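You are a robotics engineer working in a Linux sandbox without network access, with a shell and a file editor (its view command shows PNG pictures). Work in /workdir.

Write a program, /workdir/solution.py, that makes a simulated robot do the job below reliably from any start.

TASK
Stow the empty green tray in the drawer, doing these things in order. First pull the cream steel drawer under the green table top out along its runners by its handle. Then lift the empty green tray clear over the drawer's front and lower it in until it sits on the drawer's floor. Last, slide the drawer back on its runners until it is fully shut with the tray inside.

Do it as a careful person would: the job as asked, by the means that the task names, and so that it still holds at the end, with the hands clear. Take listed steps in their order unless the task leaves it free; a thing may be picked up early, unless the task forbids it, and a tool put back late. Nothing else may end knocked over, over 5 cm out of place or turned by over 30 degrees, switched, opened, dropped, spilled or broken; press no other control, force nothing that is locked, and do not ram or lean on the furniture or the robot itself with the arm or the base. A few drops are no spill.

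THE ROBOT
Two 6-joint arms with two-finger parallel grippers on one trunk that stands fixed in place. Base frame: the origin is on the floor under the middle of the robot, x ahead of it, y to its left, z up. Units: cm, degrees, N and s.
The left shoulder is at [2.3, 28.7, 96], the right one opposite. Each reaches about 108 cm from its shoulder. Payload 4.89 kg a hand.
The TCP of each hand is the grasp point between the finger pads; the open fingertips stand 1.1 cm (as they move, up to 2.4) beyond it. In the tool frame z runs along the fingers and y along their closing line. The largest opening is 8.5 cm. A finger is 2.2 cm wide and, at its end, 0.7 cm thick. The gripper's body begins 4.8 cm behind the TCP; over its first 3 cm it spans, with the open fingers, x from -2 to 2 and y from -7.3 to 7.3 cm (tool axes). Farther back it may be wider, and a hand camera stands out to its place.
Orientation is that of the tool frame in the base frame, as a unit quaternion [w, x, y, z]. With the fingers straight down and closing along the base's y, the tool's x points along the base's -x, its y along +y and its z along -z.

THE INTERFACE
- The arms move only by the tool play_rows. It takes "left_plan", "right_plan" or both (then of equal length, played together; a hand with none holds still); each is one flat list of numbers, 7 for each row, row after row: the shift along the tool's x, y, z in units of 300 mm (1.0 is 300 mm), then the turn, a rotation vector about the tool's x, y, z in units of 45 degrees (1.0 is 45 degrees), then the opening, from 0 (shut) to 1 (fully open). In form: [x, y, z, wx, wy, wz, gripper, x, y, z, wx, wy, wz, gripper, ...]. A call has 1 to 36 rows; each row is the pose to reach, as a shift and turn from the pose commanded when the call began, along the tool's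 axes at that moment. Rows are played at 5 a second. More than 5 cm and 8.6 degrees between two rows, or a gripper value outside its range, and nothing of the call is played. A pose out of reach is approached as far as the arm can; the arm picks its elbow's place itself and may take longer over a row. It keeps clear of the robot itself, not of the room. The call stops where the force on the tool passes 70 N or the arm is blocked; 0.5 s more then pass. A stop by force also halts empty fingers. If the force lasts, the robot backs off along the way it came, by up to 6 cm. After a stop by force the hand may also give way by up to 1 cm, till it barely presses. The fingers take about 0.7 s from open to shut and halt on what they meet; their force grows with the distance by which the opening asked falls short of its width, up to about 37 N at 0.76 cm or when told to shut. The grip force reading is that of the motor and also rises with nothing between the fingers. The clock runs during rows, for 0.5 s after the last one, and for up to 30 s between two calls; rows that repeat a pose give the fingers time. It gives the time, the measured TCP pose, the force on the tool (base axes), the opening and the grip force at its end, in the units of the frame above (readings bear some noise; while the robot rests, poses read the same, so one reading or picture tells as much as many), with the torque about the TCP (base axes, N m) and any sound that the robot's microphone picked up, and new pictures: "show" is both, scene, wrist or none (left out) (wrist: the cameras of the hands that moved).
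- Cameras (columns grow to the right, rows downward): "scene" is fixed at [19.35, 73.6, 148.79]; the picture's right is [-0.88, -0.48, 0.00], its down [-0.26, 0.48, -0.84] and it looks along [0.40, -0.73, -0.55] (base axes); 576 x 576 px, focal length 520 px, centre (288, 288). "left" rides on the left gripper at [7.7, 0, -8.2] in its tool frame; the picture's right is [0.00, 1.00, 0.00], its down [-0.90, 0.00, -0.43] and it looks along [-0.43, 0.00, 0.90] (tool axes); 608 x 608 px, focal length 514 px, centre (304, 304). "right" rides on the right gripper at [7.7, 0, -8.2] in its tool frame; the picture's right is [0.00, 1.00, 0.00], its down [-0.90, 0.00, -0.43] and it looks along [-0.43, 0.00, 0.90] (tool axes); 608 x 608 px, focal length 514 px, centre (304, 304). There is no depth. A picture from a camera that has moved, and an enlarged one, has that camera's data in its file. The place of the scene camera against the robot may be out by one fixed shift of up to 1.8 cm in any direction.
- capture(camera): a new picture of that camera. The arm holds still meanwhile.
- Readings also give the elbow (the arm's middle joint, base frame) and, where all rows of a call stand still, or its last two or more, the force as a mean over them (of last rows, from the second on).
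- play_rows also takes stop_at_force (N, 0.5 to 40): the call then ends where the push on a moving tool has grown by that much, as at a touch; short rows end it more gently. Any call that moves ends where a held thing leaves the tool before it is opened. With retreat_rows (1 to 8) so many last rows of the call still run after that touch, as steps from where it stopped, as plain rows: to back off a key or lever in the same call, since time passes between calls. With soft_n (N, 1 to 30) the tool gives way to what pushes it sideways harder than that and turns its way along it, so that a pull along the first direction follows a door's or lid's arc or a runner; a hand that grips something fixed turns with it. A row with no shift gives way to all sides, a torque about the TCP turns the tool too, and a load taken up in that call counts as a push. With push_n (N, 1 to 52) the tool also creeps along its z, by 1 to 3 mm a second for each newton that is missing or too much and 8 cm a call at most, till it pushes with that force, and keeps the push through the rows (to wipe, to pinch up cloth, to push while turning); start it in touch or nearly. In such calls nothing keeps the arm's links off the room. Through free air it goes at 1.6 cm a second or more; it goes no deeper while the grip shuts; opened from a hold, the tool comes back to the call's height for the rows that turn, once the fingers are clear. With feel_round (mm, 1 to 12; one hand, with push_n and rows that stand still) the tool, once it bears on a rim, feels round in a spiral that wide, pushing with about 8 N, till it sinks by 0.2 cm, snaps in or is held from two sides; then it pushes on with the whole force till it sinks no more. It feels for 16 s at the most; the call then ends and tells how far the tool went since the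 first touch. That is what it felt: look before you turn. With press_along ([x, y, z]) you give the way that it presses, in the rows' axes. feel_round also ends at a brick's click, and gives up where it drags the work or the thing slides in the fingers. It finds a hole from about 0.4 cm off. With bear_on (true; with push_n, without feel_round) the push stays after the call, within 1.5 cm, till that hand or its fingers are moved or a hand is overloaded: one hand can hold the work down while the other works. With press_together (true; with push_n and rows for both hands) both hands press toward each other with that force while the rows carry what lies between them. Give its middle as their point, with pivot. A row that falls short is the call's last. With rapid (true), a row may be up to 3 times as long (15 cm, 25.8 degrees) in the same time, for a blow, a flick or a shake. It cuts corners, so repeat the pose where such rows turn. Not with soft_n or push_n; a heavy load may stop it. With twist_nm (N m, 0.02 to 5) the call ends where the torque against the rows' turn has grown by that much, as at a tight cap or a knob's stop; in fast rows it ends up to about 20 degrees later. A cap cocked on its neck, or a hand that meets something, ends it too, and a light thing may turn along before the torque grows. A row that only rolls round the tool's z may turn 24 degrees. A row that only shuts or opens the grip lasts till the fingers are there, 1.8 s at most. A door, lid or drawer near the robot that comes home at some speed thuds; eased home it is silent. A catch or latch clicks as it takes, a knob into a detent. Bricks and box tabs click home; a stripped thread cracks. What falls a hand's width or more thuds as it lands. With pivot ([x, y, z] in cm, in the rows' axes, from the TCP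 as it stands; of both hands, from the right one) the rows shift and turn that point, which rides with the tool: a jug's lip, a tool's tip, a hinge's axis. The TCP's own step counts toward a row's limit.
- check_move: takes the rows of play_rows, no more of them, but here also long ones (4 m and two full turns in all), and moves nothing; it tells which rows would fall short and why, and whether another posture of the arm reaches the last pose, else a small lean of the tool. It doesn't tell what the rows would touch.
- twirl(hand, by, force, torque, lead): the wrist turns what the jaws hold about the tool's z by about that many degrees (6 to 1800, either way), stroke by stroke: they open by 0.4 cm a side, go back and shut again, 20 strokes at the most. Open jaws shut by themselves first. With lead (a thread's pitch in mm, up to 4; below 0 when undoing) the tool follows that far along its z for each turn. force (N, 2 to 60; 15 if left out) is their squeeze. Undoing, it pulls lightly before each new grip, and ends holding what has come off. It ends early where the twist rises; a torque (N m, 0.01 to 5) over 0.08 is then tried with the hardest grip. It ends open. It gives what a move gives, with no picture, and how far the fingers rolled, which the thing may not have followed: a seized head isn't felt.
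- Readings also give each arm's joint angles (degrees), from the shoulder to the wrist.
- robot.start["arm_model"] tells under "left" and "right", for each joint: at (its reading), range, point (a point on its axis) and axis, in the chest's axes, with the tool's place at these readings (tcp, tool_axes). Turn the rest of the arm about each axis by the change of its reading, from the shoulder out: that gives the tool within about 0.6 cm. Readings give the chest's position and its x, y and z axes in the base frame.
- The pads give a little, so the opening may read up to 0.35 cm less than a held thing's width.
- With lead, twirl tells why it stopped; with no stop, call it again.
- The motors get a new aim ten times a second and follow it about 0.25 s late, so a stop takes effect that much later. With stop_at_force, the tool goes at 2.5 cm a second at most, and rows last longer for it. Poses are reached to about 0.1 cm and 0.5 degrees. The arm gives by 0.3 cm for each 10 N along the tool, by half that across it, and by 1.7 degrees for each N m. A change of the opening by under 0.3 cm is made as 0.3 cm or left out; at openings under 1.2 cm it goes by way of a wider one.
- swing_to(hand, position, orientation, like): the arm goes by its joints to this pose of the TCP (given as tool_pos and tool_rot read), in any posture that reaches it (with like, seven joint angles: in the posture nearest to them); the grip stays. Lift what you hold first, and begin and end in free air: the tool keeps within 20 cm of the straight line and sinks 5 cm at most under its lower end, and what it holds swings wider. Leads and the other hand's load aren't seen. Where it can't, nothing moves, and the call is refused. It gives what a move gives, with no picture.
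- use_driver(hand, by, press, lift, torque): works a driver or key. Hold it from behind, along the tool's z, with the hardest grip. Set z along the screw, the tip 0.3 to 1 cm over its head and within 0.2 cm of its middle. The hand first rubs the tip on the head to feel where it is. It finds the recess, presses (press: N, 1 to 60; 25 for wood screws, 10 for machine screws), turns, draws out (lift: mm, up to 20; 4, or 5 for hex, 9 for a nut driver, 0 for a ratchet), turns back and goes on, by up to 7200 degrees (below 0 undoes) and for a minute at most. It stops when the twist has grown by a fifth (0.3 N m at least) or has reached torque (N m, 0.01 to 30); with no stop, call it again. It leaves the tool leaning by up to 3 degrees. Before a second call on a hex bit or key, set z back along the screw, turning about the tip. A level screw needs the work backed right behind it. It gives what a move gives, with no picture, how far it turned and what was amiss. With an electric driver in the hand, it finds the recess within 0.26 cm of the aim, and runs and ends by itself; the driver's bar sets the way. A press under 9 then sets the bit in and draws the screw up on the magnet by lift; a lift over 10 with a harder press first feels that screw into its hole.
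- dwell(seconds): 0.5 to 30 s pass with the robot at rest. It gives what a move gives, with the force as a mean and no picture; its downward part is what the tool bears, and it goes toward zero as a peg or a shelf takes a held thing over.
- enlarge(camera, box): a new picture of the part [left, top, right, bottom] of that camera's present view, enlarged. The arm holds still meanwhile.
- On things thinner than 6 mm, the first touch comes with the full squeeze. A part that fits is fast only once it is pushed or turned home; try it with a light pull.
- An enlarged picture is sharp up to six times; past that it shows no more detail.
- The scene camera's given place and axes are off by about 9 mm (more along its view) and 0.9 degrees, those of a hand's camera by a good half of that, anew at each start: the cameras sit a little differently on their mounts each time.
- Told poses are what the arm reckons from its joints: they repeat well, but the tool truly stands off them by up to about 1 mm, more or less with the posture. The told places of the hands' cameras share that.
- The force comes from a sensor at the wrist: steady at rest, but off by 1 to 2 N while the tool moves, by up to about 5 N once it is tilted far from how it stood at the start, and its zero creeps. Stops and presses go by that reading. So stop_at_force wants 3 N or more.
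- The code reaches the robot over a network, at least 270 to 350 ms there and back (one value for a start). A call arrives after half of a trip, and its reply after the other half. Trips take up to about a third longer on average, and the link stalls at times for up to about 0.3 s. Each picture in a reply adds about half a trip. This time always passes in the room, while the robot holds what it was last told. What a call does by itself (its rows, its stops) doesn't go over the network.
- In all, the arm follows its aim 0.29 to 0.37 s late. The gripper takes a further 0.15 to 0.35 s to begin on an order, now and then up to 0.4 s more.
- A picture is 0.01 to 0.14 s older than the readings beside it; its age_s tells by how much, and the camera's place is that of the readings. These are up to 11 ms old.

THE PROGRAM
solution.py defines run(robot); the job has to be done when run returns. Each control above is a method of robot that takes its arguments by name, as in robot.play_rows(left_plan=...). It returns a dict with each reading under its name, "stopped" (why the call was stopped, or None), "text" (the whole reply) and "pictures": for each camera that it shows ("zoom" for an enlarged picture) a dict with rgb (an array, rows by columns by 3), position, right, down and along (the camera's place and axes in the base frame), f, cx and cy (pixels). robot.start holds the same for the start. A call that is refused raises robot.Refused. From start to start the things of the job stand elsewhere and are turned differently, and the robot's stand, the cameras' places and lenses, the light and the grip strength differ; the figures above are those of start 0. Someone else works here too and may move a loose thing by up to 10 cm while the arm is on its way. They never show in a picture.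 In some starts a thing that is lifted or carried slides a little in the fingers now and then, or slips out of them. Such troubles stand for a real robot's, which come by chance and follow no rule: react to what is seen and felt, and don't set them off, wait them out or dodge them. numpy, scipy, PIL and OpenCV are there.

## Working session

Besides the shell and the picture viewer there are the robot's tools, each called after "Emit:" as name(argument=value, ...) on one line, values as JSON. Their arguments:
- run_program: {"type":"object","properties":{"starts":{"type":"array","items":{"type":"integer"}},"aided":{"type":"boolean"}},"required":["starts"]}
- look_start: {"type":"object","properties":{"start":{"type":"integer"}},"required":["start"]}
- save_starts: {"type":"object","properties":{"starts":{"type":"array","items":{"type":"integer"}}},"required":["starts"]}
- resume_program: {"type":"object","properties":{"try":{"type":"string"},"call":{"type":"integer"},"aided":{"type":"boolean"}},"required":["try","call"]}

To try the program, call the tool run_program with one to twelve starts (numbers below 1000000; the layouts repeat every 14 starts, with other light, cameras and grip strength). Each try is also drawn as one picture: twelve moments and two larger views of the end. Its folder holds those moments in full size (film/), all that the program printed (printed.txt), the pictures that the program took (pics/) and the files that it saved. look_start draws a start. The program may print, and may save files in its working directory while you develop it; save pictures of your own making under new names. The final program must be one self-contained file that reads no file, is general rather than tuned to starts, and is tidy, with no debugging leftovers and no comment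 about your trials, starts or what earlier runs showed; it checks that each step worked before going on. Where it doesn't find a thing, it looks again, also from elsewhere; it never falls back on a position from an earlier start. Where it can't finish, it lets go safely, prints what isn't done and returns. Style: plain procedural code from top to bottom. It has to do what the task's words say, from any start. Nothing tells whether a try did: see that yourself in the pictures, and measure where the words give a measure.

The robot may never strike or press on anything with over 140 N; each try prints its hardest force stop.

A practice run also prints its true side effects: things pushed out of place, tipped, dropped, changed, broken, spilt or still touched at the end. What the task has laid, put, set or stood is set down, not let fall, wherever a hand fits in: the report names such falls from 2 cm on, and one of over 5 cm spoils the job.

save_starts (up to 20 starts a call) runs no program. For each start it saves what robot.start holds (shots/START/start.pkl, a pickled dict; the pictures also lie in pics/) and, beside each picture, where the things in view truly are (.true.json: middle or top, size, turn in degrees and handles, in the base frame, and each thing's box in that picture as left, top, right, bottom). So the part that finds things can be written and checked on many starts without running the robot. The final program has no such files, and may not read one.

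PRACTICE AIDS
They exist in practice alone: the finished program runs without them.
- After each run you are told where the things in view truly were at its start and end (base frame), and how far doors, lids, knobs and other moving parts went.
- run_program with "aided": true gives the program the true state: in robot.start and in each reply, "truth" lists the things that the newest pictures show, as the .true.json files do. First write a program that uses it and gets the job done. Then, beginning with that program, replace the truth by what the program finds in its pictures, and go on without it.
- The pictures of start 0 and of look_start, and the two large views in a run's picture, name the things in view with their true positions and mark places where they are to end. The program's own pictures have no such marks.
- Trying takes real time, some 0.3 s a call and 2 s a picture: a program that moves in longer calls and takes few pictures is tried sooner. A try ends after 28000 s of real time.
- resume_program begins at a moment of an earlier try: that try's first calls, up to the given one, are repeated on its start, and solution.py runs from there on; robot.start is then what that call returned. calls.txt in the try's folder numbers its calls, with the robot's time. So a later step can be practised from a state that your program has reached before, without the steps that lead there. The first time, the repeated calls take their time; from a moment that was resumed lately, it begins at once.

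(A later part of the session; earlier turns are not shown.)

View /tmp/m_scene.png

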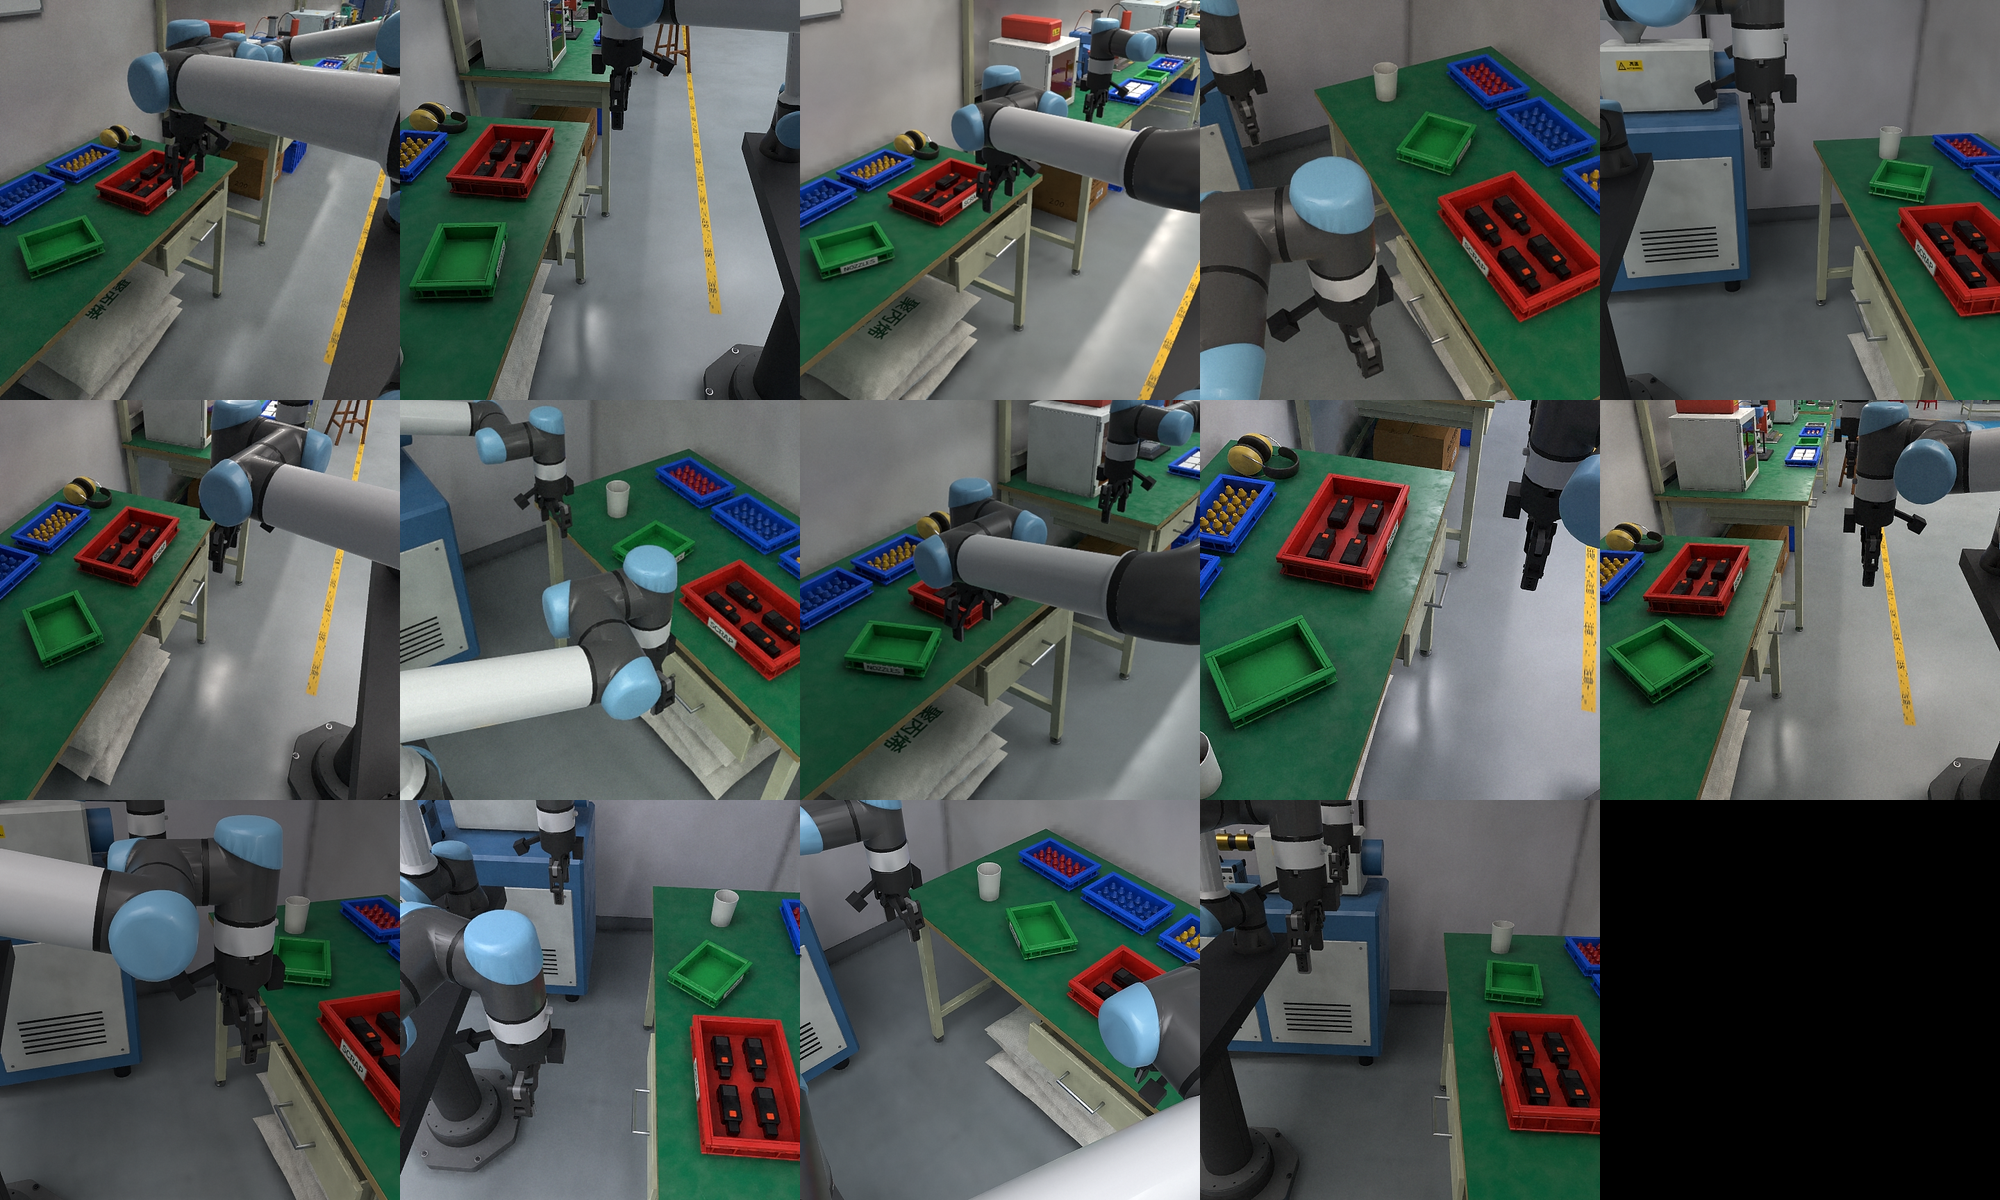

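View /tmp/m_right.png

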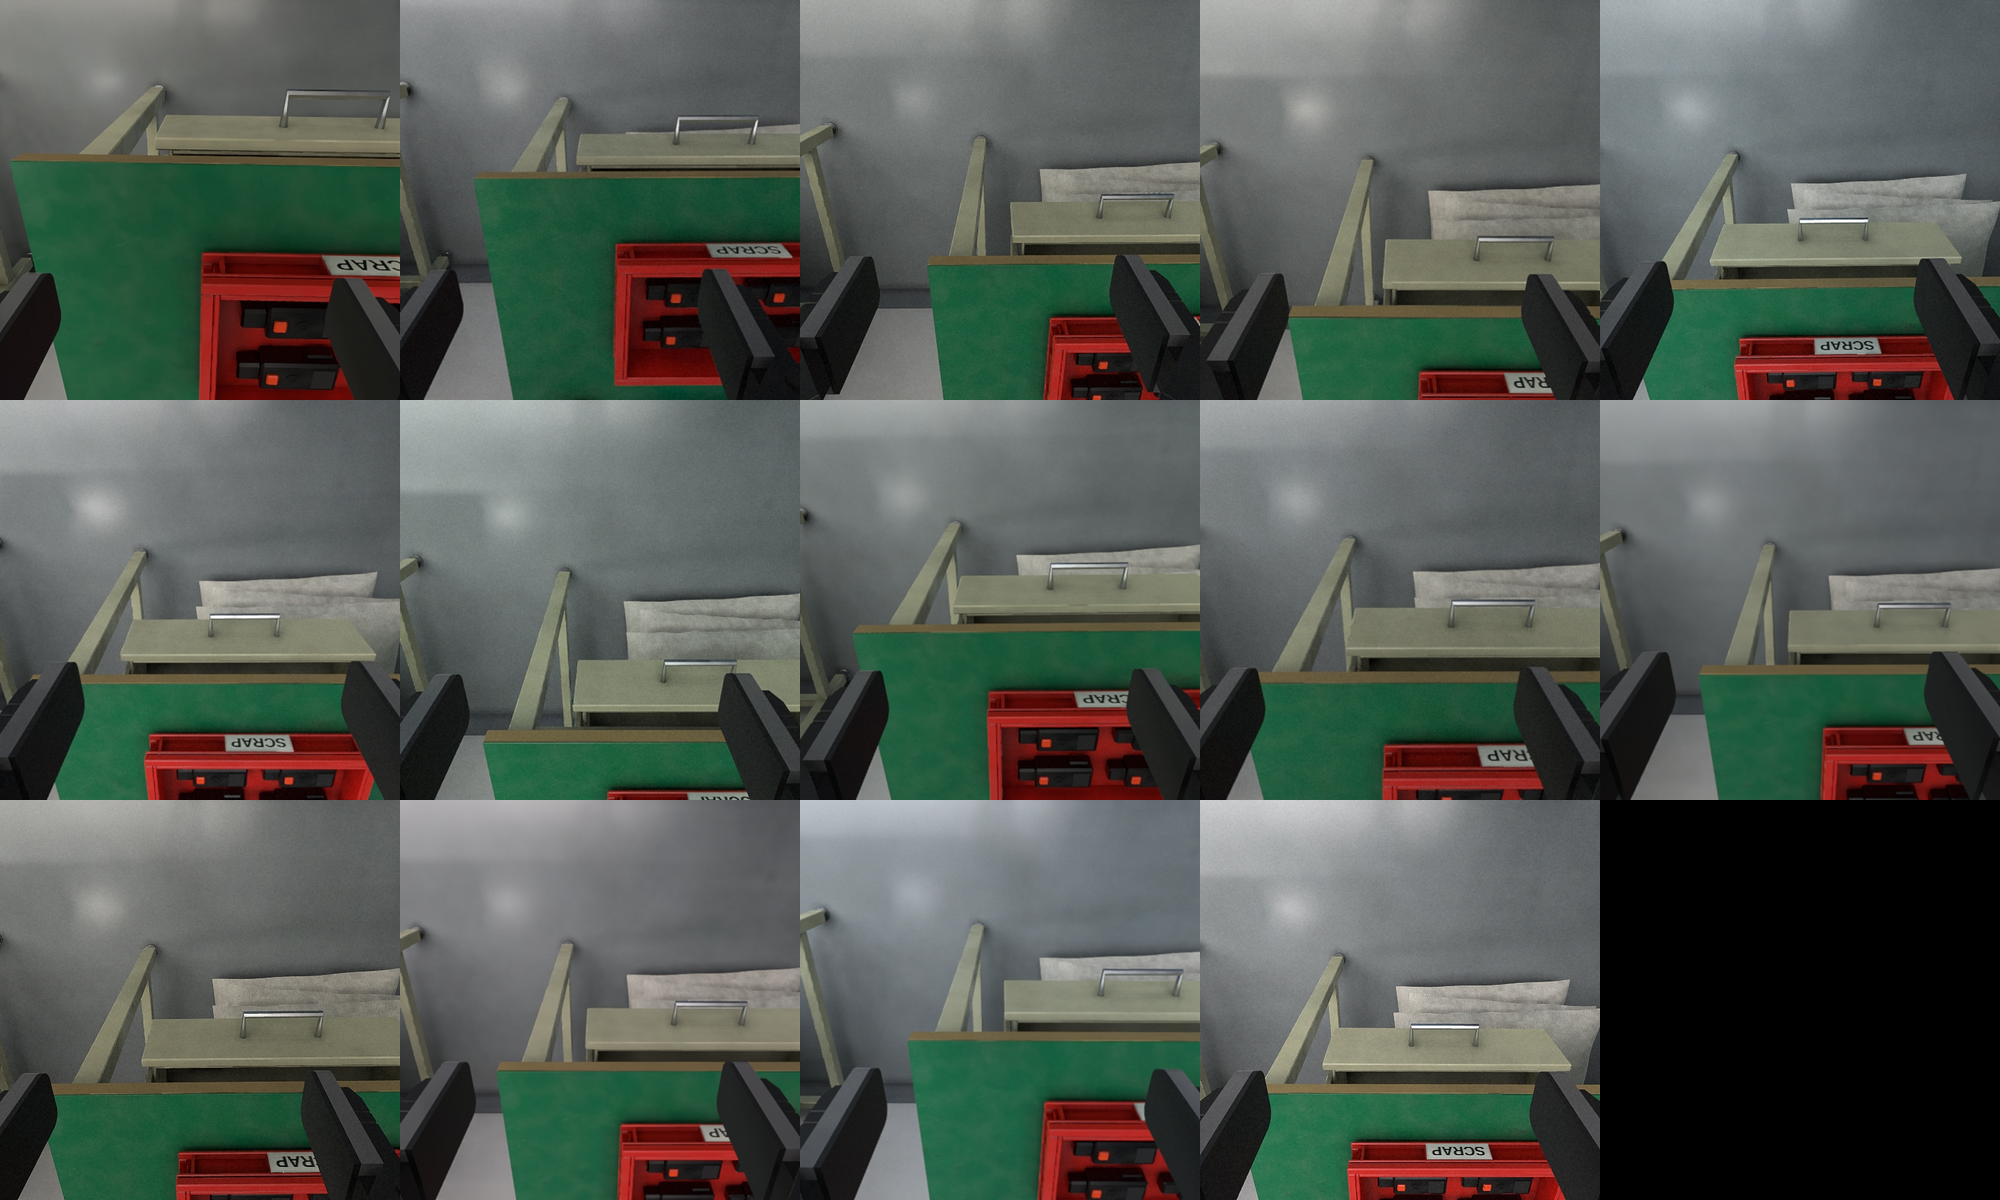

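View /tmp/m_left.png

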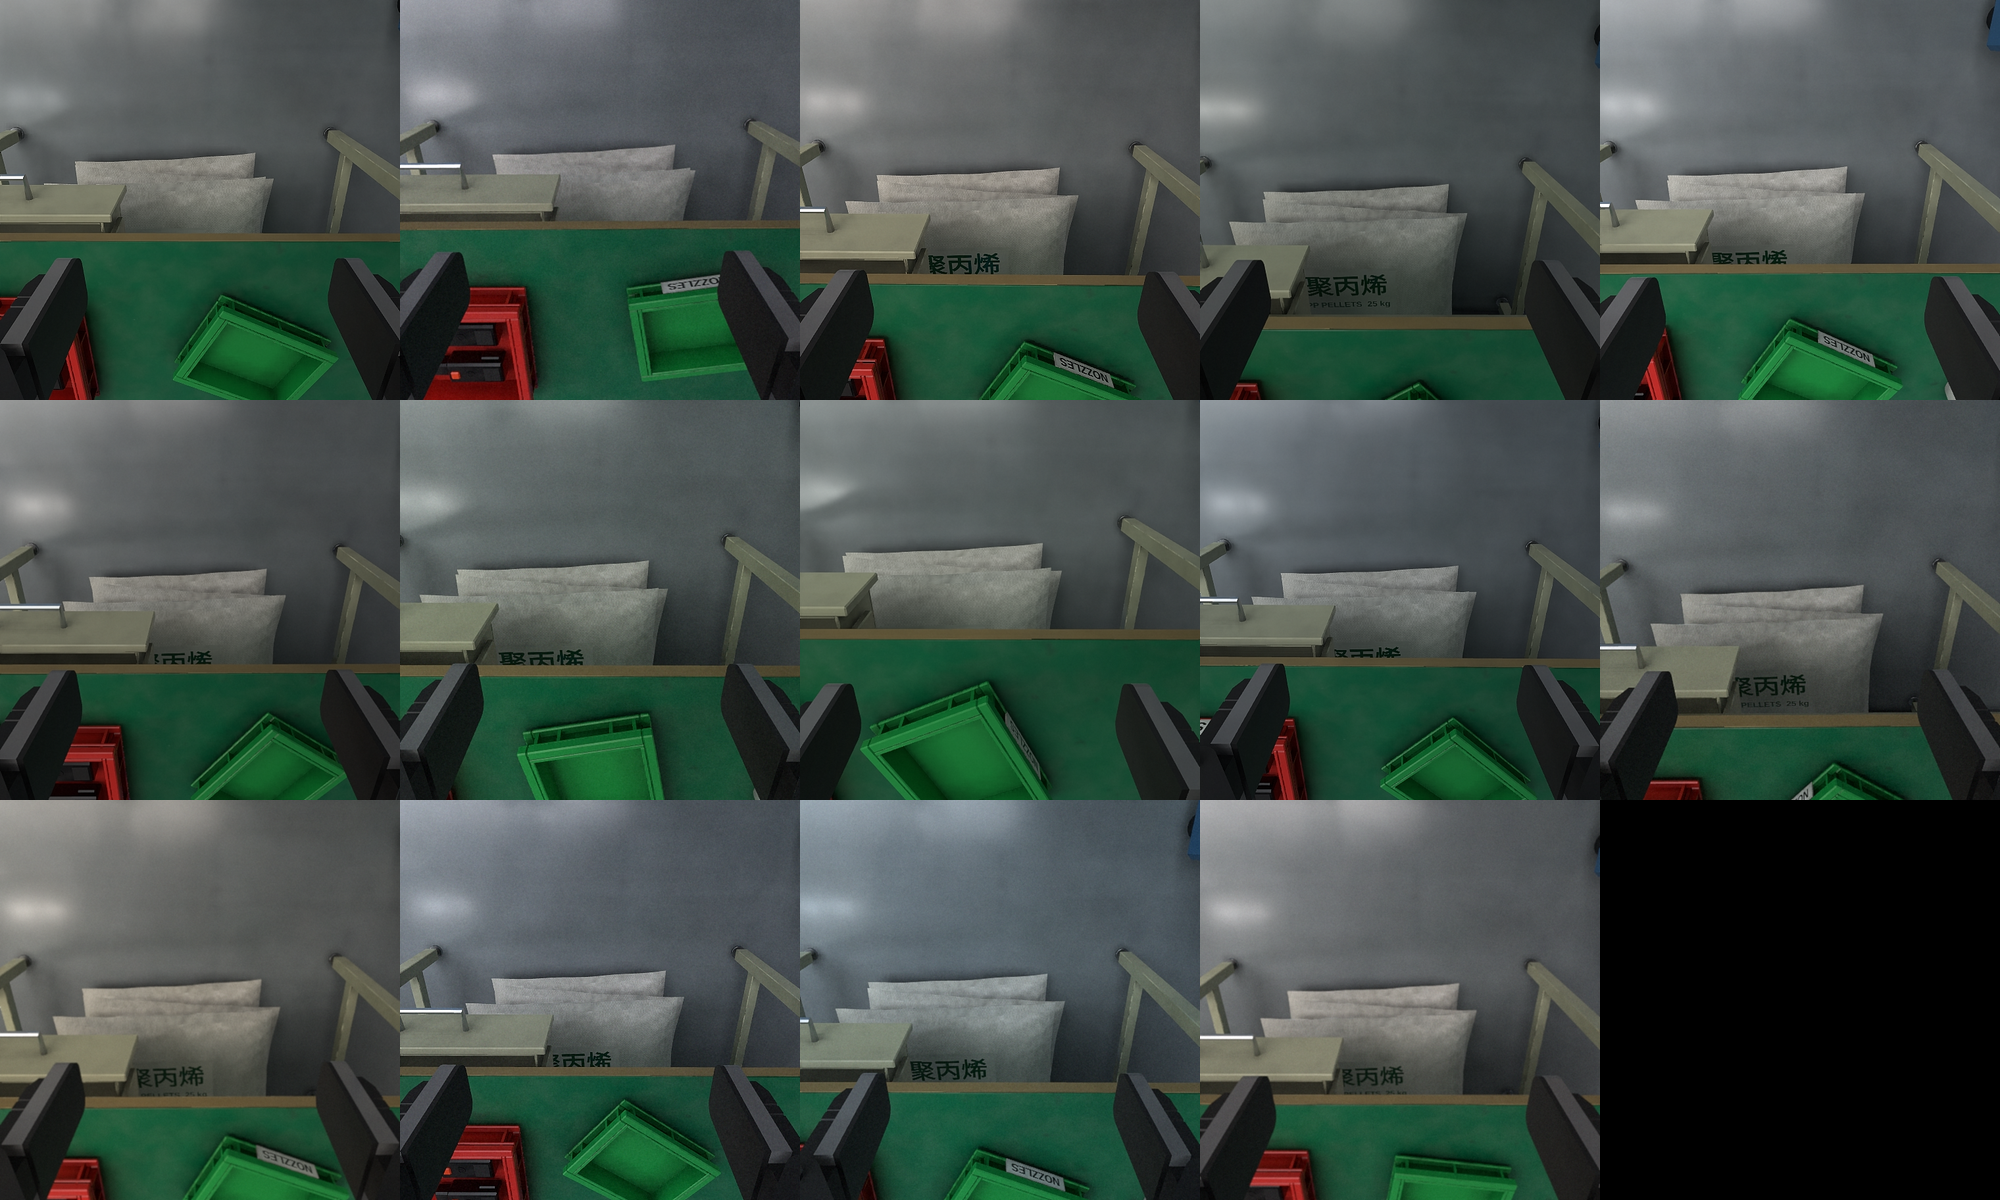

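```bash
mkdir -p /workdir/dev; cd /workdir/dev; cat > base.py <<'E'
import numpy as np, cv2, pickle, json
from scipy.spatial.transform import Rotation as Rot
DOWN = np.diag([-1.0, 1.0, -1.0])
def rot(axis, deg):
    a=np.asarray(axis,float)
    return Rot.from_rotvec(a/np.linalg.norm(a)*np.radians(deg)).as_matrix()
def pose_of(r, hand):
    w,x,y,z=r[hand+'_tool_rot']
    return np.array(r[hand+'_tool_pos'],float), Rot.from_quat([x,y,z,w]).as_matrix()
def project(pic,P):
    d=np.asarray(P,float)-pic['position']
    z=d@pic['along']
    return np.stack([pic['cx']+pic['f']*(d@pic['right'])/z, pic['cy']+pic['f']*(d@pic['down'])/z],-1)
def ray(pic,uv):
    uv=np.asarray(uv,float)
    return pic['along']+((uv[...,0:1]-pic['cx'])*pic['right']+(uv[...,1:2]-pic['cy'])*pic['down'])/pic['f']
def on_z(pic,uv,z):
    r=ray(pic,uv); return pic['position']+r*((z-pic['position'][2])/r[...,2:3])
def on_x(pic,uv,x):
    r=ray(pic,uv); return pic['position']+r*((x-pic['position'][0])/r[...,0:1])
def rows_to(p0,R0,p1,R1,grip,step=3.5,turn=7.0):
    dp=R0.T@(p1-p0); rv=np.degrees(Rot.from_matrix(R0.T@R1).as_rotvec())
    n=int(max(1,np.ceil(np.linalg.norm(dp)/step),np.ceil(np.linalg.norm(rv)/turn)))
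    return n,dp,rv
class H:
    def __init__(s,robot):
        s.robot=robot; s.last=robot.start; s.n=0
    def move(s,hand,p1,R1,grip,step=3.5,turn=7.0,**kw):
        p1=np.asarray(p1,float)
        while True:
            p0,R0=pose_of(s.last,hand)
            n,dp,rv=rows_to(p0,R0,p1,R1,grip,step,turn)
            m=min(n,36); plan=[]
            for i in range(1,m+1): plan+=list(dp*i/n/30)+list(rv*i/n/45)+[grip]
            s.last=s.robot.play_rows(**{hand+'_plan':[float(v) for v in plan]},**kw)
            r=s.last
            print(hand,'to',np.round(p1,1),'at',r[hand+'_tool_pos'],'F',r[hand+'_ft_force'],'T',r[hand+'_ft_torque'],'w',r[hand+'_grip_width'],r[hand+'_gripper_force'],'q',r[hand+'_joint angles'],'stop',r['stopped'],'t',r['time'])
            if m==n or r['stopped']: return r
    def cap(s,cam,name):
        r=s.robot.capture(camera=cam)
        pic=r['pictures'][cam]
        pickle.dump({'pic':pic,'truth':r.get('truth')},open(name+'.pkl','wb'))
        return pic
E
cat > kin.py <<'E'
import numpy as np
from scipy.spatial.transform import Rotation as Rot
J=[0,1,3,4,5,6]
def fk(m,q,chest=np.array([0,0,96.])):
    R=np.eye(3);t=np.zeros(3);ax=[];pt=[]
    for k,j in enumerate(J):
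        a=np.array(m['axis'][j]);a=a/np.linalg.norm(a);p=np.array(m['point'][j])
        ax.append(R@a);pt.append(R@p+t+chest)
        Q=Rot.from_rotvec(a*np.radians(q[k]-m['at'][j])).as_matrix()
        t=R@(p-Q@p)+t;R=R@Q
    return R@np.array(m['tcp'])+t+chest,R@np.array(m['tool_axes']).T,np.array(ax),np.array(pt)
def ik(m,p,R,q=None):
    q=np.array([m['at'][j] for j in J]) if q is None else np.array(q,float)
    lo,hi=np.array([m['range'][j] for j in J]).T
    for i in range(100):
        P,Q,ax,pt=fk(m,q)
        e=np.r_[p-P,20*Rot.from_matrix(R@Q.T).as_rotvec()]
        if np.linalg.norm(e)<0.02: return q,0
        Jm=np.vstack([np.cross(ax,P-pt).T,20*ax.T])
        d=np.degrees(Jm.T@np.linalg.solve(Jm@Jm.T+1.0*np.eye(6),e))
        q=np.clip(q+d*min(1,15/abs(d).max()),lo,hi)
    return q,np.linalg.norm(e)
E
python3 - <<'E'
import pickle,numpy as np
from base import *
from kin import *
np.set_printoptions(precision=1,suppress=True)
s=pickle.load(open('../shots/0/start.pkl','rb'))
m=s['arm_model']['right']
for tilt in (0,20,30,45,60):
  for yaw in (90,-90):
    R=rot([0,1,0],-tilt)@rot([0,0,1],yaw)@DOWN
    for p in ([77.5,-16,67],[67.5,-26,67],[41,-21,67],[31.5,-16,67],[31.5,-26,67]):
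        q,e=ik(m,np.array(p),R); print(tilt,yaw,p,q,round(e,1),fk(m,q)[3][[2,3,4]].ravel())
p=s['pictures']['right']
print(on_z(p,[[22,246],[600,254]],80), on_z(p,[[436,143],[590,146]],67))
E
```

```text
0 90 [77.5, -16, 67] [  9.8  58.7  74.5 133.2  90.  -80.2] 0 [ 41.7 -35.1 118.1  69.8 -30.2  91.2  67.6 -17.7  91.2]
0 90 [67.5, -26, 67] [  2.4  47.8 100.4 148.2  90.  -87.6] 0 [ 37.4 -40.  124.5  58.  -39.1  91.2  57.5 -26.4  91.2]
0 90 [41, -21, 67] [ 11.8  36.3 138.7 175.   90.  -78.2] 0 [ 30.5 -36.2 130.3  33.8 -35.5  91.2  31.2 -23.   91.2]
0 90 [31.5, -16, 67] [ 24.   36.  145.6 181.6  90.  -66. ] 0 [ 28.5 -31.2 130.4  27.5 -31.7  91.2  22.4 -20.1  91.2]
0 90 [31.5, -26, 67] [  5.7  38.6 155.5 194.1  90.  -84.3] 0 [ 32.3 -38.7 129.2  22.8 -39.6  91.2  21.6 -27.   91.2]
0 -90 [77.5, -16, 67] [  9.8  58.7  74.5 133.2  90.   99.8] 0 [ 41.7 -35.1 118.1  69.8 -30.2  91.2  67.6 -17.7  91.2]
0 -90 [67.5, -26, 67] [  2.4  47.8 100.5 148.3  90.   92.4] 0 [ 37.4 -40.  124.5  58.  -39.1  91.2  57.5 -26.4  91.2]
0 -90 [41, -21, 67] [ 11.8  36.3 138.7 175.   90.  101.8] 0 [ 30.5 -36.2 130.3  33.8 -35.5  91.2  31.2 -23.   91.2]
0 -90 [31.5, -16, 67] [ 24.   36.  145.7 181.7  90.  114. ] 0 [ 28.5 -31.2 130.4  27.5 -31.7  91.2  22.3 -20.1  91.2]
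0 -90 [31.5, -26, 67] [  5.7  38.6 155.5 194.1  90.   95.7] 0 [ 32.3 -38.7 129.2  22.8 -39.6  91.2  21.5 -27.   91.2]
20 90 [77.5, -16, 67] [ 11.   57.3  88.8 165.8  93.8 -79.6] 0 [ 41.  -34.5 118.9  62.4 -30.3  86.4  60.  -17.8  86.4]
20 90 [67.5, -26, 67] [  2.8  49.5 112.3 181.8  91.  -87.4] 0 [ 38.3 -39.7 123.6  50.5 -39.1  86.3  49.8 -26.5  86.3]
20 90 [41, -21, 67] [ 14.9  48.1 146.4 213.9  95.1 -75.9] 0 [ 36.4 -33.2 124.4  26.9 -35.7  86.4  23.6 -23.4  86.4]
20 90 [31.5, -16, 67] [ 31.   49.7 150.9 218.  100.2 -60.5] 0 [ 33.4 -24.7 123.5  21.6 -31.8  86.8  15.  -20.9  86.8]
20 90 [31.5, -26, 67] [  8.1  67.3 161.1 248.2  92.8 -82.3] 0 [ 44.7 -35.8 112.4  15.7 -39.9  86.4  13.9 -27.3  86.4]
20 -90 [77.5, -16, 67] [ 11.1  57.3  88.8 165.8  93.8 100.4] 0 [ 41.  -34.5 118.9  62.4 -30.3  86.4  60.  -17.8  86.4]
20 -90 [67.5, -26, 67] [  2.8  49.5 112.3 181.9  90.9  92.6] 0 [ 38.3 -39.7 123.6  50.4 -39.1  86.3  49.8 -26.5  86.3]
20 -90 [41, -21, 67] [ 14.9  48.1 146.4 213.9  95.1 104.1] 0 [ 36.4 -33.2 124.4  26.9 -35.7  86.4  23.6 -23.4  86.4]
20 -90 [31.5, -16, 67] [ 31.   49.8 150.9 218.  100.2 119.5] 0 [ 33.4 -24.7 123.4  21.6 -31.8  86.8  15.  -20.9  86.8]
20 -90 [31.5, -26, 67] [  8.1  67.3 161.1 248.2  92.8  97.7] 0 [ 44.7 -35.8 112.4  15.7 -39.9  86.4  13.9 -27.3  86.4]
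30 90 [77.5, -16, 67] [ 11.7  59.2  93.1 181.8  95.8 -79.8] 0 [ 41.6 -33.9 117.8  59.5 -30.2  83.   56.9 -17.8  83. ]
30 90 [67.5, -26, 67] [  3.   53.2 115.8 199.   91.5 -87.4] 0 [ 40.  -39.5 121.5  47.4 -39.1  83.   46.7 -26.4  83. ]
30 90 [41, -21, 67] [ 17.   57.9 147.4 234.2  98.4 -75.2] 0 [ 40.2 -30.8 118.6  24.2 -35.7  83.1  20.5 -23.6  83.1]
30 90 [31.5, -16, 67] [ 35.5  59.4 150.7 235.2 106.9 -58.3] 0 [ 35.4 -20.2 117.7  19.4 -31.6  83.7  12.  -21.2  83.7]
30 90 [31.5, -26, 67] [ 10.1  83.5 159.5 272.6  95.  -81.2] 0 [ 47.4 -33.9 100.8  13.1 -40.   83.   10.8 -27.5  83. ]
30 -90 [77.5, -16, 67] [ 11.7  59.2  93.1 181.8  95.8 100.2] 0 [ 41.6 -33.9 117.8  59.4 -30.2  83.   56.9 -17.8  83. ]
30 -90 [67.5, -26, 67] [  3.   53.2 115.8 199.   91.5  92.6] 0 [ 39.9 -39.5 121.5  47.4 -39.1  83.   46.7 -26.4  83. ]
30 -90 [41, -21, 67] [ 17.   57.9 147.4 234.2  98.4 104.8] 0 [ 40.2 -30.8 118.6  24.2 -35.7  83.1  20.5 -23.6  83.1]
30 -90 [31.5, -16, 67] [ 35.5  59.4 150.7 235.2 106.9 121.7] 0 [ 35.4 -20.2 117.6  19.4 -31.6  83.7  12.  -21.3  83.7]
30 -90 [31.5, -26, 67] [ 10.1  83.5 159.5 272.6  95.   98.8] 0 [ 47.4 -33.9 100.8  13.1 -40.   83.   10.8 -27.5  83. ]
45 90 [77.5, -16, 67] [ 12.7  64.8  95.6 204.7  98.9 -80.9] 0 [ 43.4 -32.9 114.1  56.2 -30.   77.1  53.4 -17.6  77.1]
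45 90 [67.5, -26, 67] [  3.3  61.5 117.3 223.8  92.4 -87.6] 0 [ 43.3 -39.1 116.2  44.  -39.1  77.1  43.3 -26.4  77.1]
45 90 [41, -21, 67] [ 20.5  73.  144.4 260.6 104.3 -75.2] 0 [ 43.8 -27.1 108.4  21.5 -35.5  77.3  17.  -23.6  77.3]
45 90 [31.5, -16, 67] [ 42.7  72.9 146.5 255.7 118.7 -56.8] 0 [ 35.4 -13.9 108.5  17.1 -30.8  78.2   8.5 -21.5  78.2]
45 90 [31.5, -26, 67] [ 15.1 106.2 159.2 273.  100.8 -79.2] 20.6 [ 45.2 -30.7  84.1   7.5 -40.9  81.    4.2 -28.6  81. ]
45 -90 [77.5, -16, 67] [ 12.7  64.8  95.6 204.7  98.9  99.1] 0 [ 43.4 -32.9 114.1  56.2 -30.   77.1  53.4 -17.6  77.1]
45 -90 [67.5, -26, 67] [  3.3  61.6 117.3 223.8  92.3  92.4] 0 [ 43.3 -39.1 116.2  44.1 -39.1  77.   43.3 -26.4  77. ]
45 -90 [41, -21, 67] [ 20.5  73.  144.4 260.6 104.4 104.8] 0 [ 43.8 -27.1 108.4  21.5 -35.4  77.3  17.  -23.6  77.3]
45 -90 [31.5, -16, 67] [ 42.8  72.9 146.5 255.7 118.7 123.2] 0 [ 35.4 -13.9 108.5  17.1 -30.8  78.2   8.5 -21.5  78.2]
45 -90 [31.5, -26, 67] [ 15.1 106.3 159.2 273.  100.9 100.8] 20.7 [ 45.2 -30.7  84.1   7.5 -40.9  81.    4.2 -28.6  81. ]
60 90 [77.5, -16, 67] [ 13.6  72.8  93.1 225.2 101.7 -83.1] 0 [ 45.3 -31.8 108.5  54.6 -29.5  70.5  51.6 -17.2  70.5]
60 90 [67.5, -26, 67] [  3.6  71.5 114.1 245.6  93.1 -88.2] 0 [ 46.2 -38.8 109.5  42.3 -39.   70.5  41.5 -26.3  70.5]
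60 90 [41, -21, 67] [ 24.2  85.1 137.4 273.  110.8 -77.3] 3.9 [ 44.3 -24.   99.7  20.2 -34.8  70.7  15.  -23.3  70.7]
60 90 [31.5, -16, 67] [ 49.6  83.4 138.4 270.1 131.2 -59.6] 0 [ 32.9  -9.4 100.9  15.9 -29.3  71.6   6.2 -21.1  71.6]
60 90 [31.5, -26, 67] [ 21.9 112.  153.6 273.  109.2 -78.7] 26.7 [ 42.3 -26.6  80.1   6.  -41.2  77.1   1.3 -29.4  77.1]
60 -90 [77.5, -16, 67] [ 13.6  72.8  93.1 225.3 101.7  96.9] 0 [ 45.3 -31.8 108.5  54.6 -29.5  70.5  51.6 -17.2  70.5]
60 -90 [67.5, -26, 67] [  3.6  71.5 114.1 245.6  93.1  91.8] 0 [ 46.2 -38.7 109.5  42.3 -39.   70.4  41.5 -26.3  70.4]
60 -90 [41, -21, 67] [ 24.2  85.1 137.3 273.  110.8 102.7] 3.9 [ 44.3 -24.   99.6  20.2 -34.8  70.7  15.  -23.3  70.7]
60 -90 [31.5, -16, 67] [ 49.6  83.4 138.4 270.1 131.2 120.5] 0 [ 32.8  -9.4 100.9  15.9 -29.3  71.7   6.2 -21.1  71.6]
60 -90 [31.5, -26, 67] [ 21.9 112.  153.6 273.  109.2 101.3] 26.7 [ 42.3 -26.6  80.1   6.  -41.2  77.1   1.3 -29.4  77.1]
[[ 71.9 -55.1  80. ]
 [ 72.2 -18.9  80. ]] [[ 67.4 -26.7  67. ]
 [ 67.6 -14.1  67. ]]
```

```bash
cd /workdir; cat > dev/e1.py <<'E'
def run(robot):
    h=H(robot)
    T={t['name']:t for t in robot.start['truth']} if isinstance(robot.start['truth'],list) else print(robot.start['truth'])
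    hd=np.array(T['moulding table tool drawer']['handles'][0]); tr=np.array(T['nozzle tray']['centre'])
    print(hd,tr)
    h.move('left',[tr[0]-10,tr[1],105],rot([0,1,0],-10)@DOWN,1); h.cap('left','tray1')
    h.move('left',[tr[0]-6,tr[1],92],rot([0,1,0],0)@DOWN,1); h.cap('left','tray2')
    h.move('left',[tr[0]-20,tr[1],90],rot([0,1,0],-40)@rot([0,0,1],180)@DOWN,1); h.cap('left','tray3')
    h.move('left',[55,30,110],DOWN,1)
    h.move('right',hd+[-15,0,30],DOWN,1); h.cap('right','h1')
    h.move('right',hd+[-15,0,8],rot([0,1,0],-20)@DOWN,1); h.cap('right','h2')
    h.move('right',hd+[-12,0,2],rot([0,1,0],-45)@DOWN,1); h.cap('right','h3')
    h.move('right',hd+[-12,0,10],rot([0,1,0],-40)@rot([0,0,1],90)@DOWN,1); h.cap('right','h4');h.cap('scene','s4')
    for tilt in (40,30,20,10):
        R=rot([0,1,0],-tilt)@rot([0,0,1],90)@DOWN
        p0,R0=pose_of(h.last,'right')
        plan=[]
        for d in (12,20,24,28,30,32,34,36):
            plan+=list(R0.T@(hd+[-d,0,0]-p0)/30)+list(np.degrees(Rot.from_matrix(R0.T@R).as_rotvec())/45)+[1]
        r=robot.check_move(right_plan=[float(v) for v in plan]); print(tilt,r)
E
cat dev/base.py dev/e1.py > solution.py
```

```text
(no output)
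```

Emit:
run_program(starts=[11], aided=true)

```text
start 11: the program ran to its end; ended at 32 s after 20 calls; force stops 0; side effects: none; picture: runs/002_start11/film.png
truly, at the start (base frame, cm): moulding table tool drawer middle [90.5, -26.0, 64.9], slid to 0.0 (shut 0.0, open 36.0); nozzle tray middle [87.9, 11.7, 82.2], turned 52.0 degrees
truly, at the end (base frame, cm): moulding table tool drawer middle [90.5, -26.0, 64.9], slid to 0.0 (shut 0.0, open 36.0); nozzle tray middle [87.9, 11.7, 82.2], turned 52.0 degrees; scrap housing middle [88.0, -32.1, 82.2], turned -90.0 degrees; scrap housing middle [88.0, -18.1, 82.2], turned -90.0 degrees; scrap tray middle [92.0, -25.0, 83.0], turned -90.0 degrees; scrap housing middle [96.0, -32.1, 82.2], turned -90.0 degrees; scrap housing middle [96.0, -18.1, 82.2], turned -90.0 degrees
truly, parts that move: moulding table tool drawer slides from 0 (shut) to 360 (open) mm: 0 at the start, 0 to 0 on the way, 0 at the end
s': [[67.5, -26.0, 67.0]], 'moves': 'slides', 'axis': [-1.0, 0.0, 0.0], 'now': 0.0, 'shut_open': [0.0, 36.0]}, {'name': 'nozzle tray', 'centre': [87.9, 11.7, 82.2], 'size': [20.0, 16.0, 4.5], 'yaw': 52.0, 'tilt': 0, 'foot_top_z': [80.0, 84.5]}, {'name': 'scrap housing', 'centre': [88.0, -32.1, 82.2], 'size': [11.4, 4.4, 3.1], 'yaw': -90.0, 'tilt': 0, 'foot_top_z': [80.7, 83.8]}, {'name': 'scrap housing', 'centre': [88.0, -18.1, 82.2], 'size': [11.4, 4.4, 3.1], 'yaw': -90.0, 'tilt': 0, 'foot_top_z': [80.7, 83.8]}, {'name': 'scrap tray', 'centre': [92.0, -25.0, 83.0], 'size': [34.0, 22.0, 6.0], 'yaw': -90.0, 'tilt': 0, 'foot_top_z': [80.0, 86.0]}, {'name': 'scrap housing', 'centre': [96.0, -32.1, 82.2], 'size': [11.4, 4.4, 3.1], 'yaw': -90.0, 'tilt': 0, 'foot_top_z': [80.7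, 83.8]}, {'name': 'scrap housing', 'centre': [96.0, -18.1, 82.2], 'size': [11.4, 4.4, 3.1], 'yaw': -90.0, 'tilt': 0, 'foot_top_z': [80.7, 83.8]}], 'pictures': {}}
10 {'stopped': None, 'text': "right hand would fall short: row 8 (row 8: the arm would meet the robot's body; short by 2.0 cm and 0.0 degrees; no clear posture reaches the last pose from here; it does with the tool turned by [-15.0, 0.0, -3.0] degrees about the base axes)", 'right hand would fall short': "row 8 (row 8: the arm would meet the robot's body; short by 2.0 cm and 0.0 degrees; no clear posture reaches the last pose from here; it does with the tool turned by [-15.0, 0.0, -3.0] degrees about the base axes)", 'truth': [{'name': 'moulding table tool drawer', 'centre': [90.5, -26.0, 64.9], 'handles': [[67.5, -26.0, 67.0]], 'moves': 'slides', 'axis': [-1.0, 0.0, 0.0], 'now': 0.0, 'shut_open': [0.0, 36.0]}, {'name': 'nozzle tray', 'centre': [87.9, 11.7, 82.2], 'size': [20.0, 16.0, 4.5], 'yaw': 52.0, 'tilt': 0, 'foot_top_z': [80.0, 84.5]}, {'name': 'scrap housing', 'centre': [88.0, -32.1, 82.2], 'size': [11.4, 4.4, 3.1], 'yaw': -90.0, 'tilt': 0, 'foot_top_z': [80.7, 83.8]}, {'name': 'scrap housing', 'centre': [88.0, -18.1, 82.2], 'size': [11.4, 4.4, 3.1], 'yaw': -90.0, 'tilt': 0, 'foot_top_z': [80.7, 83.8]}, {'name': 'scrap tray', 'centre': [92.0, -25.0, 83.0], 'size': [34.0, 22.0, 6.0], 'yaw': -90.0, 'tilt': 0, 'foot_top_z': [80.0, 86.0]}, {'name': 'scrap housing', 'centre': [96.0, -32.1, 82.2], 'size': [11.4, 4.4, 3.1], 'yaw': -90.0, 'tilt': 0, 'foot_top_z': [80.7, 83.8]}, {'name': 'scrap housing', 'centre': [96.0, -18.1, 82.2], 'size': [11.4, 4.4, 3.1], 'yaw': -90.0, 'tilt': 0, 'foot_top_z': [80.7, 83.8]}], 'pictures': {}}
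```

```bash
cd /workdir/runs/002_start11; ls . pics film; cut -c1-520 printed.txt; cat calls.txt | head -30
```

```text
.:
calls.txt
film
film.png
h1.pkl
h2.pkl
h3.pkl
h4.pkl
pics
printed.txt
s4.pkl
solution.py
tray1.pkl
tray2.pkl
tray3.pkl

film:
00_0s.png
01_5s.png
02_5s.png
03_12s.png
04_18s.png
05_18s.png
06_23s.png
07_23s.png
08_30s.png
09_31s.png
10_31s.png
11_32s.png

pics:
000_left.json
000_left.png
000_right.json
000_right.png
000_scene.json
000_scene.png
002_left.json
002_left.png
005_left.json
005_left.png
008_left.json
008_left.png
012_right.json
012_right.png
015_right.json
015_right.png
017_right.json
017_right.png
020_right.json
020_right.png
021_scene.json
021_scene.png
[ 67.5 -26.   67. ] [87.9 11.7 82.2]
left to [ 77.9  11.7 105. ] at [77.95, 11.69, 105.05] F [0.6, 0.2, 0.8] T [-0.03, 0.09, -0.01] w 8.52 0.0 q [13.7, 34.6, 0.0, 60.9, 105.2, 92.4, 13.6] stop None t 2.9
left to [81.9 11.7 92. ] at [81.87, 11.67, 91.96] F [-0.5, 0.0, 0.2] T [0.01, -0.07, 0.01] w 8.52 0.1 q [12.3, 49.0, 0.0, 52.4, 101.6, 89.9, 12.3] stop None t 5.3
left to [67.9 11.7 90. ] at [69.25, 11.83, 90.23] F [1.2, -0.8, -0.4] T [0.06, 0.08, 0.08] w 8.52 0.1 q [15.8, 29.8, 0.0, 110.7, 179.8, 93.7, 175.2] stop None t 11.6
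left to [ 55.  30. 110.] at [55.02, 29.94, 110.06] F [0.1, 0.2, 0.0] T [-0.01, 0.0, 0.0] w 8.52 0.1 q [-1.5, -0.3, 0.0, 96.5, 96.1, 90.2, -1.4] stop None t 17.8
right to [ 52.5 -26.   97. ] at [52.49, -26.03, 96.99] F [-0.2, -0.6, 0.2] T [0.09, -0.04, 0.01] w 8.52 0.1 q [3.2, 2.8, 0.0, 113.4, 116.3, 90.0, 3.1] stop None t 20.4
right to [ 52.5 -26.   75. ] at [52.43, -26.03, 74.99] F [-0.7, 0.1, -0.5] T [-0.06, -0.16, -0.01] w 8.52 0.0 q [3.8, 30.3, 0.0, 137.4, 187.5, 91.2, 3.6] stop None t 23.3
right to [ 55.5 -26.   69. ] at [55.58, -26.02, 69.07] F [-1.3, 0.7, -1.7] T [-0.16, -0.4, -0.1] w 8.52 0.0 q [4.6, 60.3, 0.0, 135.0, 239.9, 93.4, 3.2] stop None t 25.6
right to [ 55.5 -26.   77. ] at [55.41, -26.03, 76.94] F [-1.3, 0.4, -1.7] T [-0.13, -0.39, -0.07] w 8.52 0.1 q [4.4, 40.8, 0.0, 140.0, 221.0, 93.0, -86.4] stop None t 29.8
40 {'stopped': None, 'text': "right hand would fall short: row 3, 4, 5, 6, 7, 8 (row 3: the arm would meet the robot's body; short by 2.4 cm and 0.0 degrees; no clear posture reaches the last pose from here; it does with the tool turned by [8.0, 11.0, 7.0] degrees about the base axes)", 'right hand would fall short': "row 3, 4, 5, 6, 7, 8 (row 3: the arm would meet the robot's body; short by 2.4 cm and 0.0 degrees; no clear posture reaches the last pose from here; it does with the tool turned by [8.0, 11.0, 7.0] de
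30 {'stopped': None, 'text': "right hand would fall short: row 4, 5, 6, 7, 8 (row 4: the arm would meet the robot's body; short by 2.5 cm and 0.0 degrees; no clear posture reaches the last pose from here; it does with the tool turned by [-18.0, 21.0, -11.0] degrees about the base axes)", 'right hand would fall short': "row 4, 5, 6, 7, 8 (row 4: the arm would meet the robot's body; short by 2.5 cm and 0.0 degrees; no clear posture reaches the last pose from here; it does with the tool turned by [-18.0, 21.0, -11.0] 
20 {'stopped': None, 'text': "right hand would fall short: row 5, 6, 7, 8 (row 5: the arm would meet the robot's body; short by 0.9 cm and 0.0 degrees; no clear posture reaches the last pose from here; it does with the tool turned by [0.0, -15.0, 0.0] degrees about the base axes)", 'right hand would fall short': "row 5, 6, 7, 8 (row 5: the arm would meet the robot's body; short by 0.9 cm and 0.0 degrees; no clear posture reaches the last pose from here; it does with the tool turned by [0.0, -15.0, 0.0] degrees abou
10 {'stopped': None, 'text': "right hand would fall short: row 8 (row 8: the arm would meet the robot's body; short by 2.0 cm and 0.0 degrees; no clear posture reaches the last pose from here; it does with the tool turned by [-15.0, 0.0, -3.0] degrees about the base axes)", 'right hand would fall short': "row 8 (row 8: the arm would meet the robot's body; short by 2.0 cm and 0.0 degrees; no clear posture reaches the last pose from here; it does with the tool turned by [-15.0, 0.0, -3.0] degrees about the base axes)
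1 2.9 s play_rows
2 3.2 s capture
3 5.3 s play_rows
4 5.6 s capture
5 11.6 s play_rows
6 11.9 s capture
7 17.8 s play_rows
8 20.4 s play_rows
9 20.7 s capture
10 23.3 s play_rows
11 23.7 s capture
12 25.6 s play_rows
13 25.9 s capture
14 29.8 s play_rows
15 30.2 s capture
16 30.7 s capture
17 31.2 s check_move
18 31.6 s check_move
19 31.9 s check_move
20 32.2 s check_move
```

View /workdir/runs/002_start11/film.png

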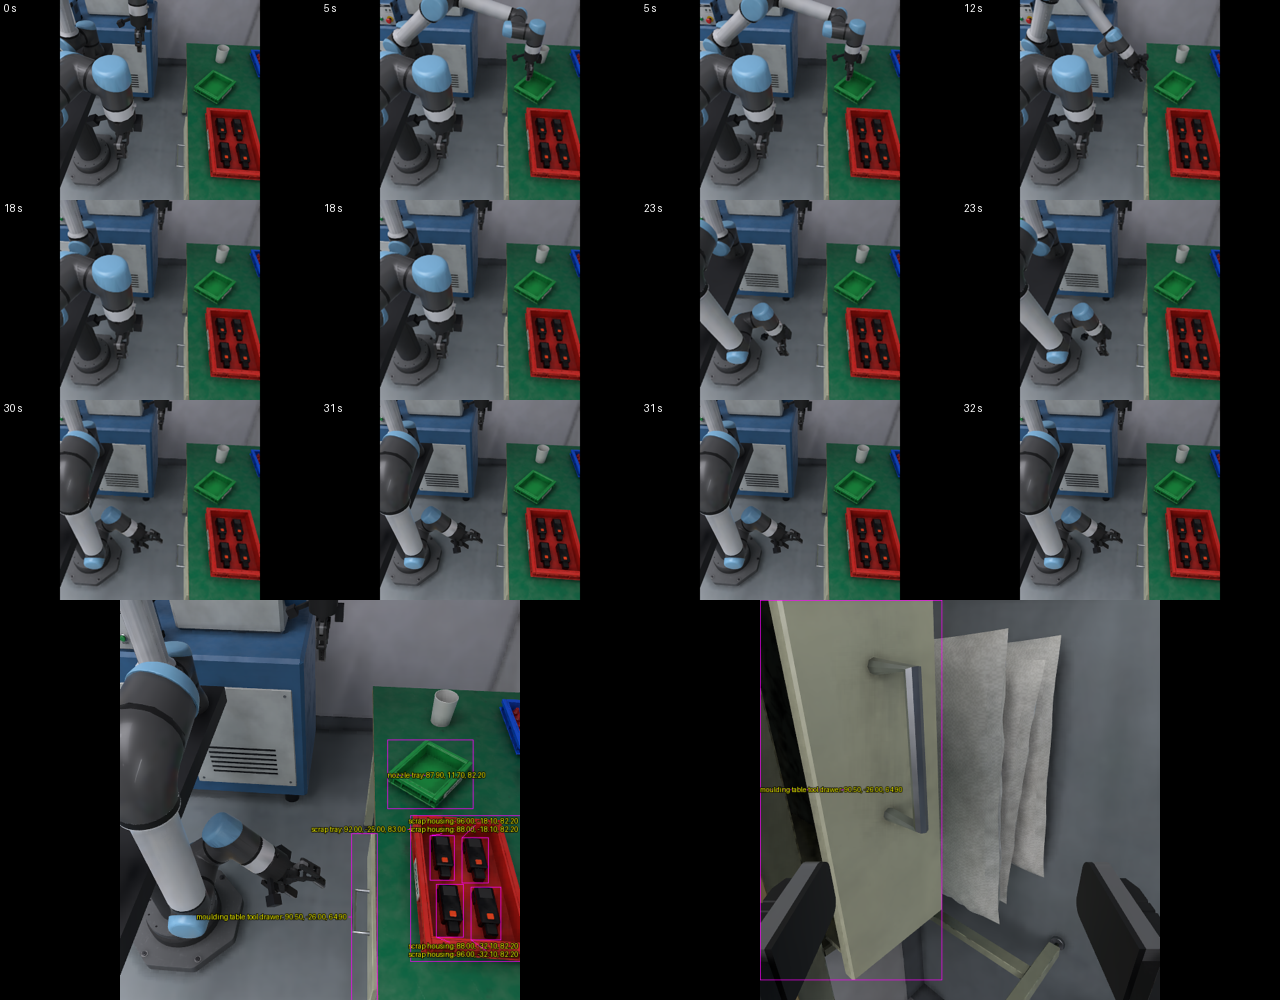

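```bash
cd /workdir/runs/002_start11; python3 - <<'E'
from PIL import Image
fs=['002_left','005_left','008_left','012_right','015_right','017_right']
im=Image.new('RGB',(608*3,608*2))
for i,f in enumerate(fs): im.paste(Image.open(f'pics/{f}.png'),((i%3)*608,(i//3)*608))
im.save('/tmp/a.png')
E
```

```text
(no output)
```

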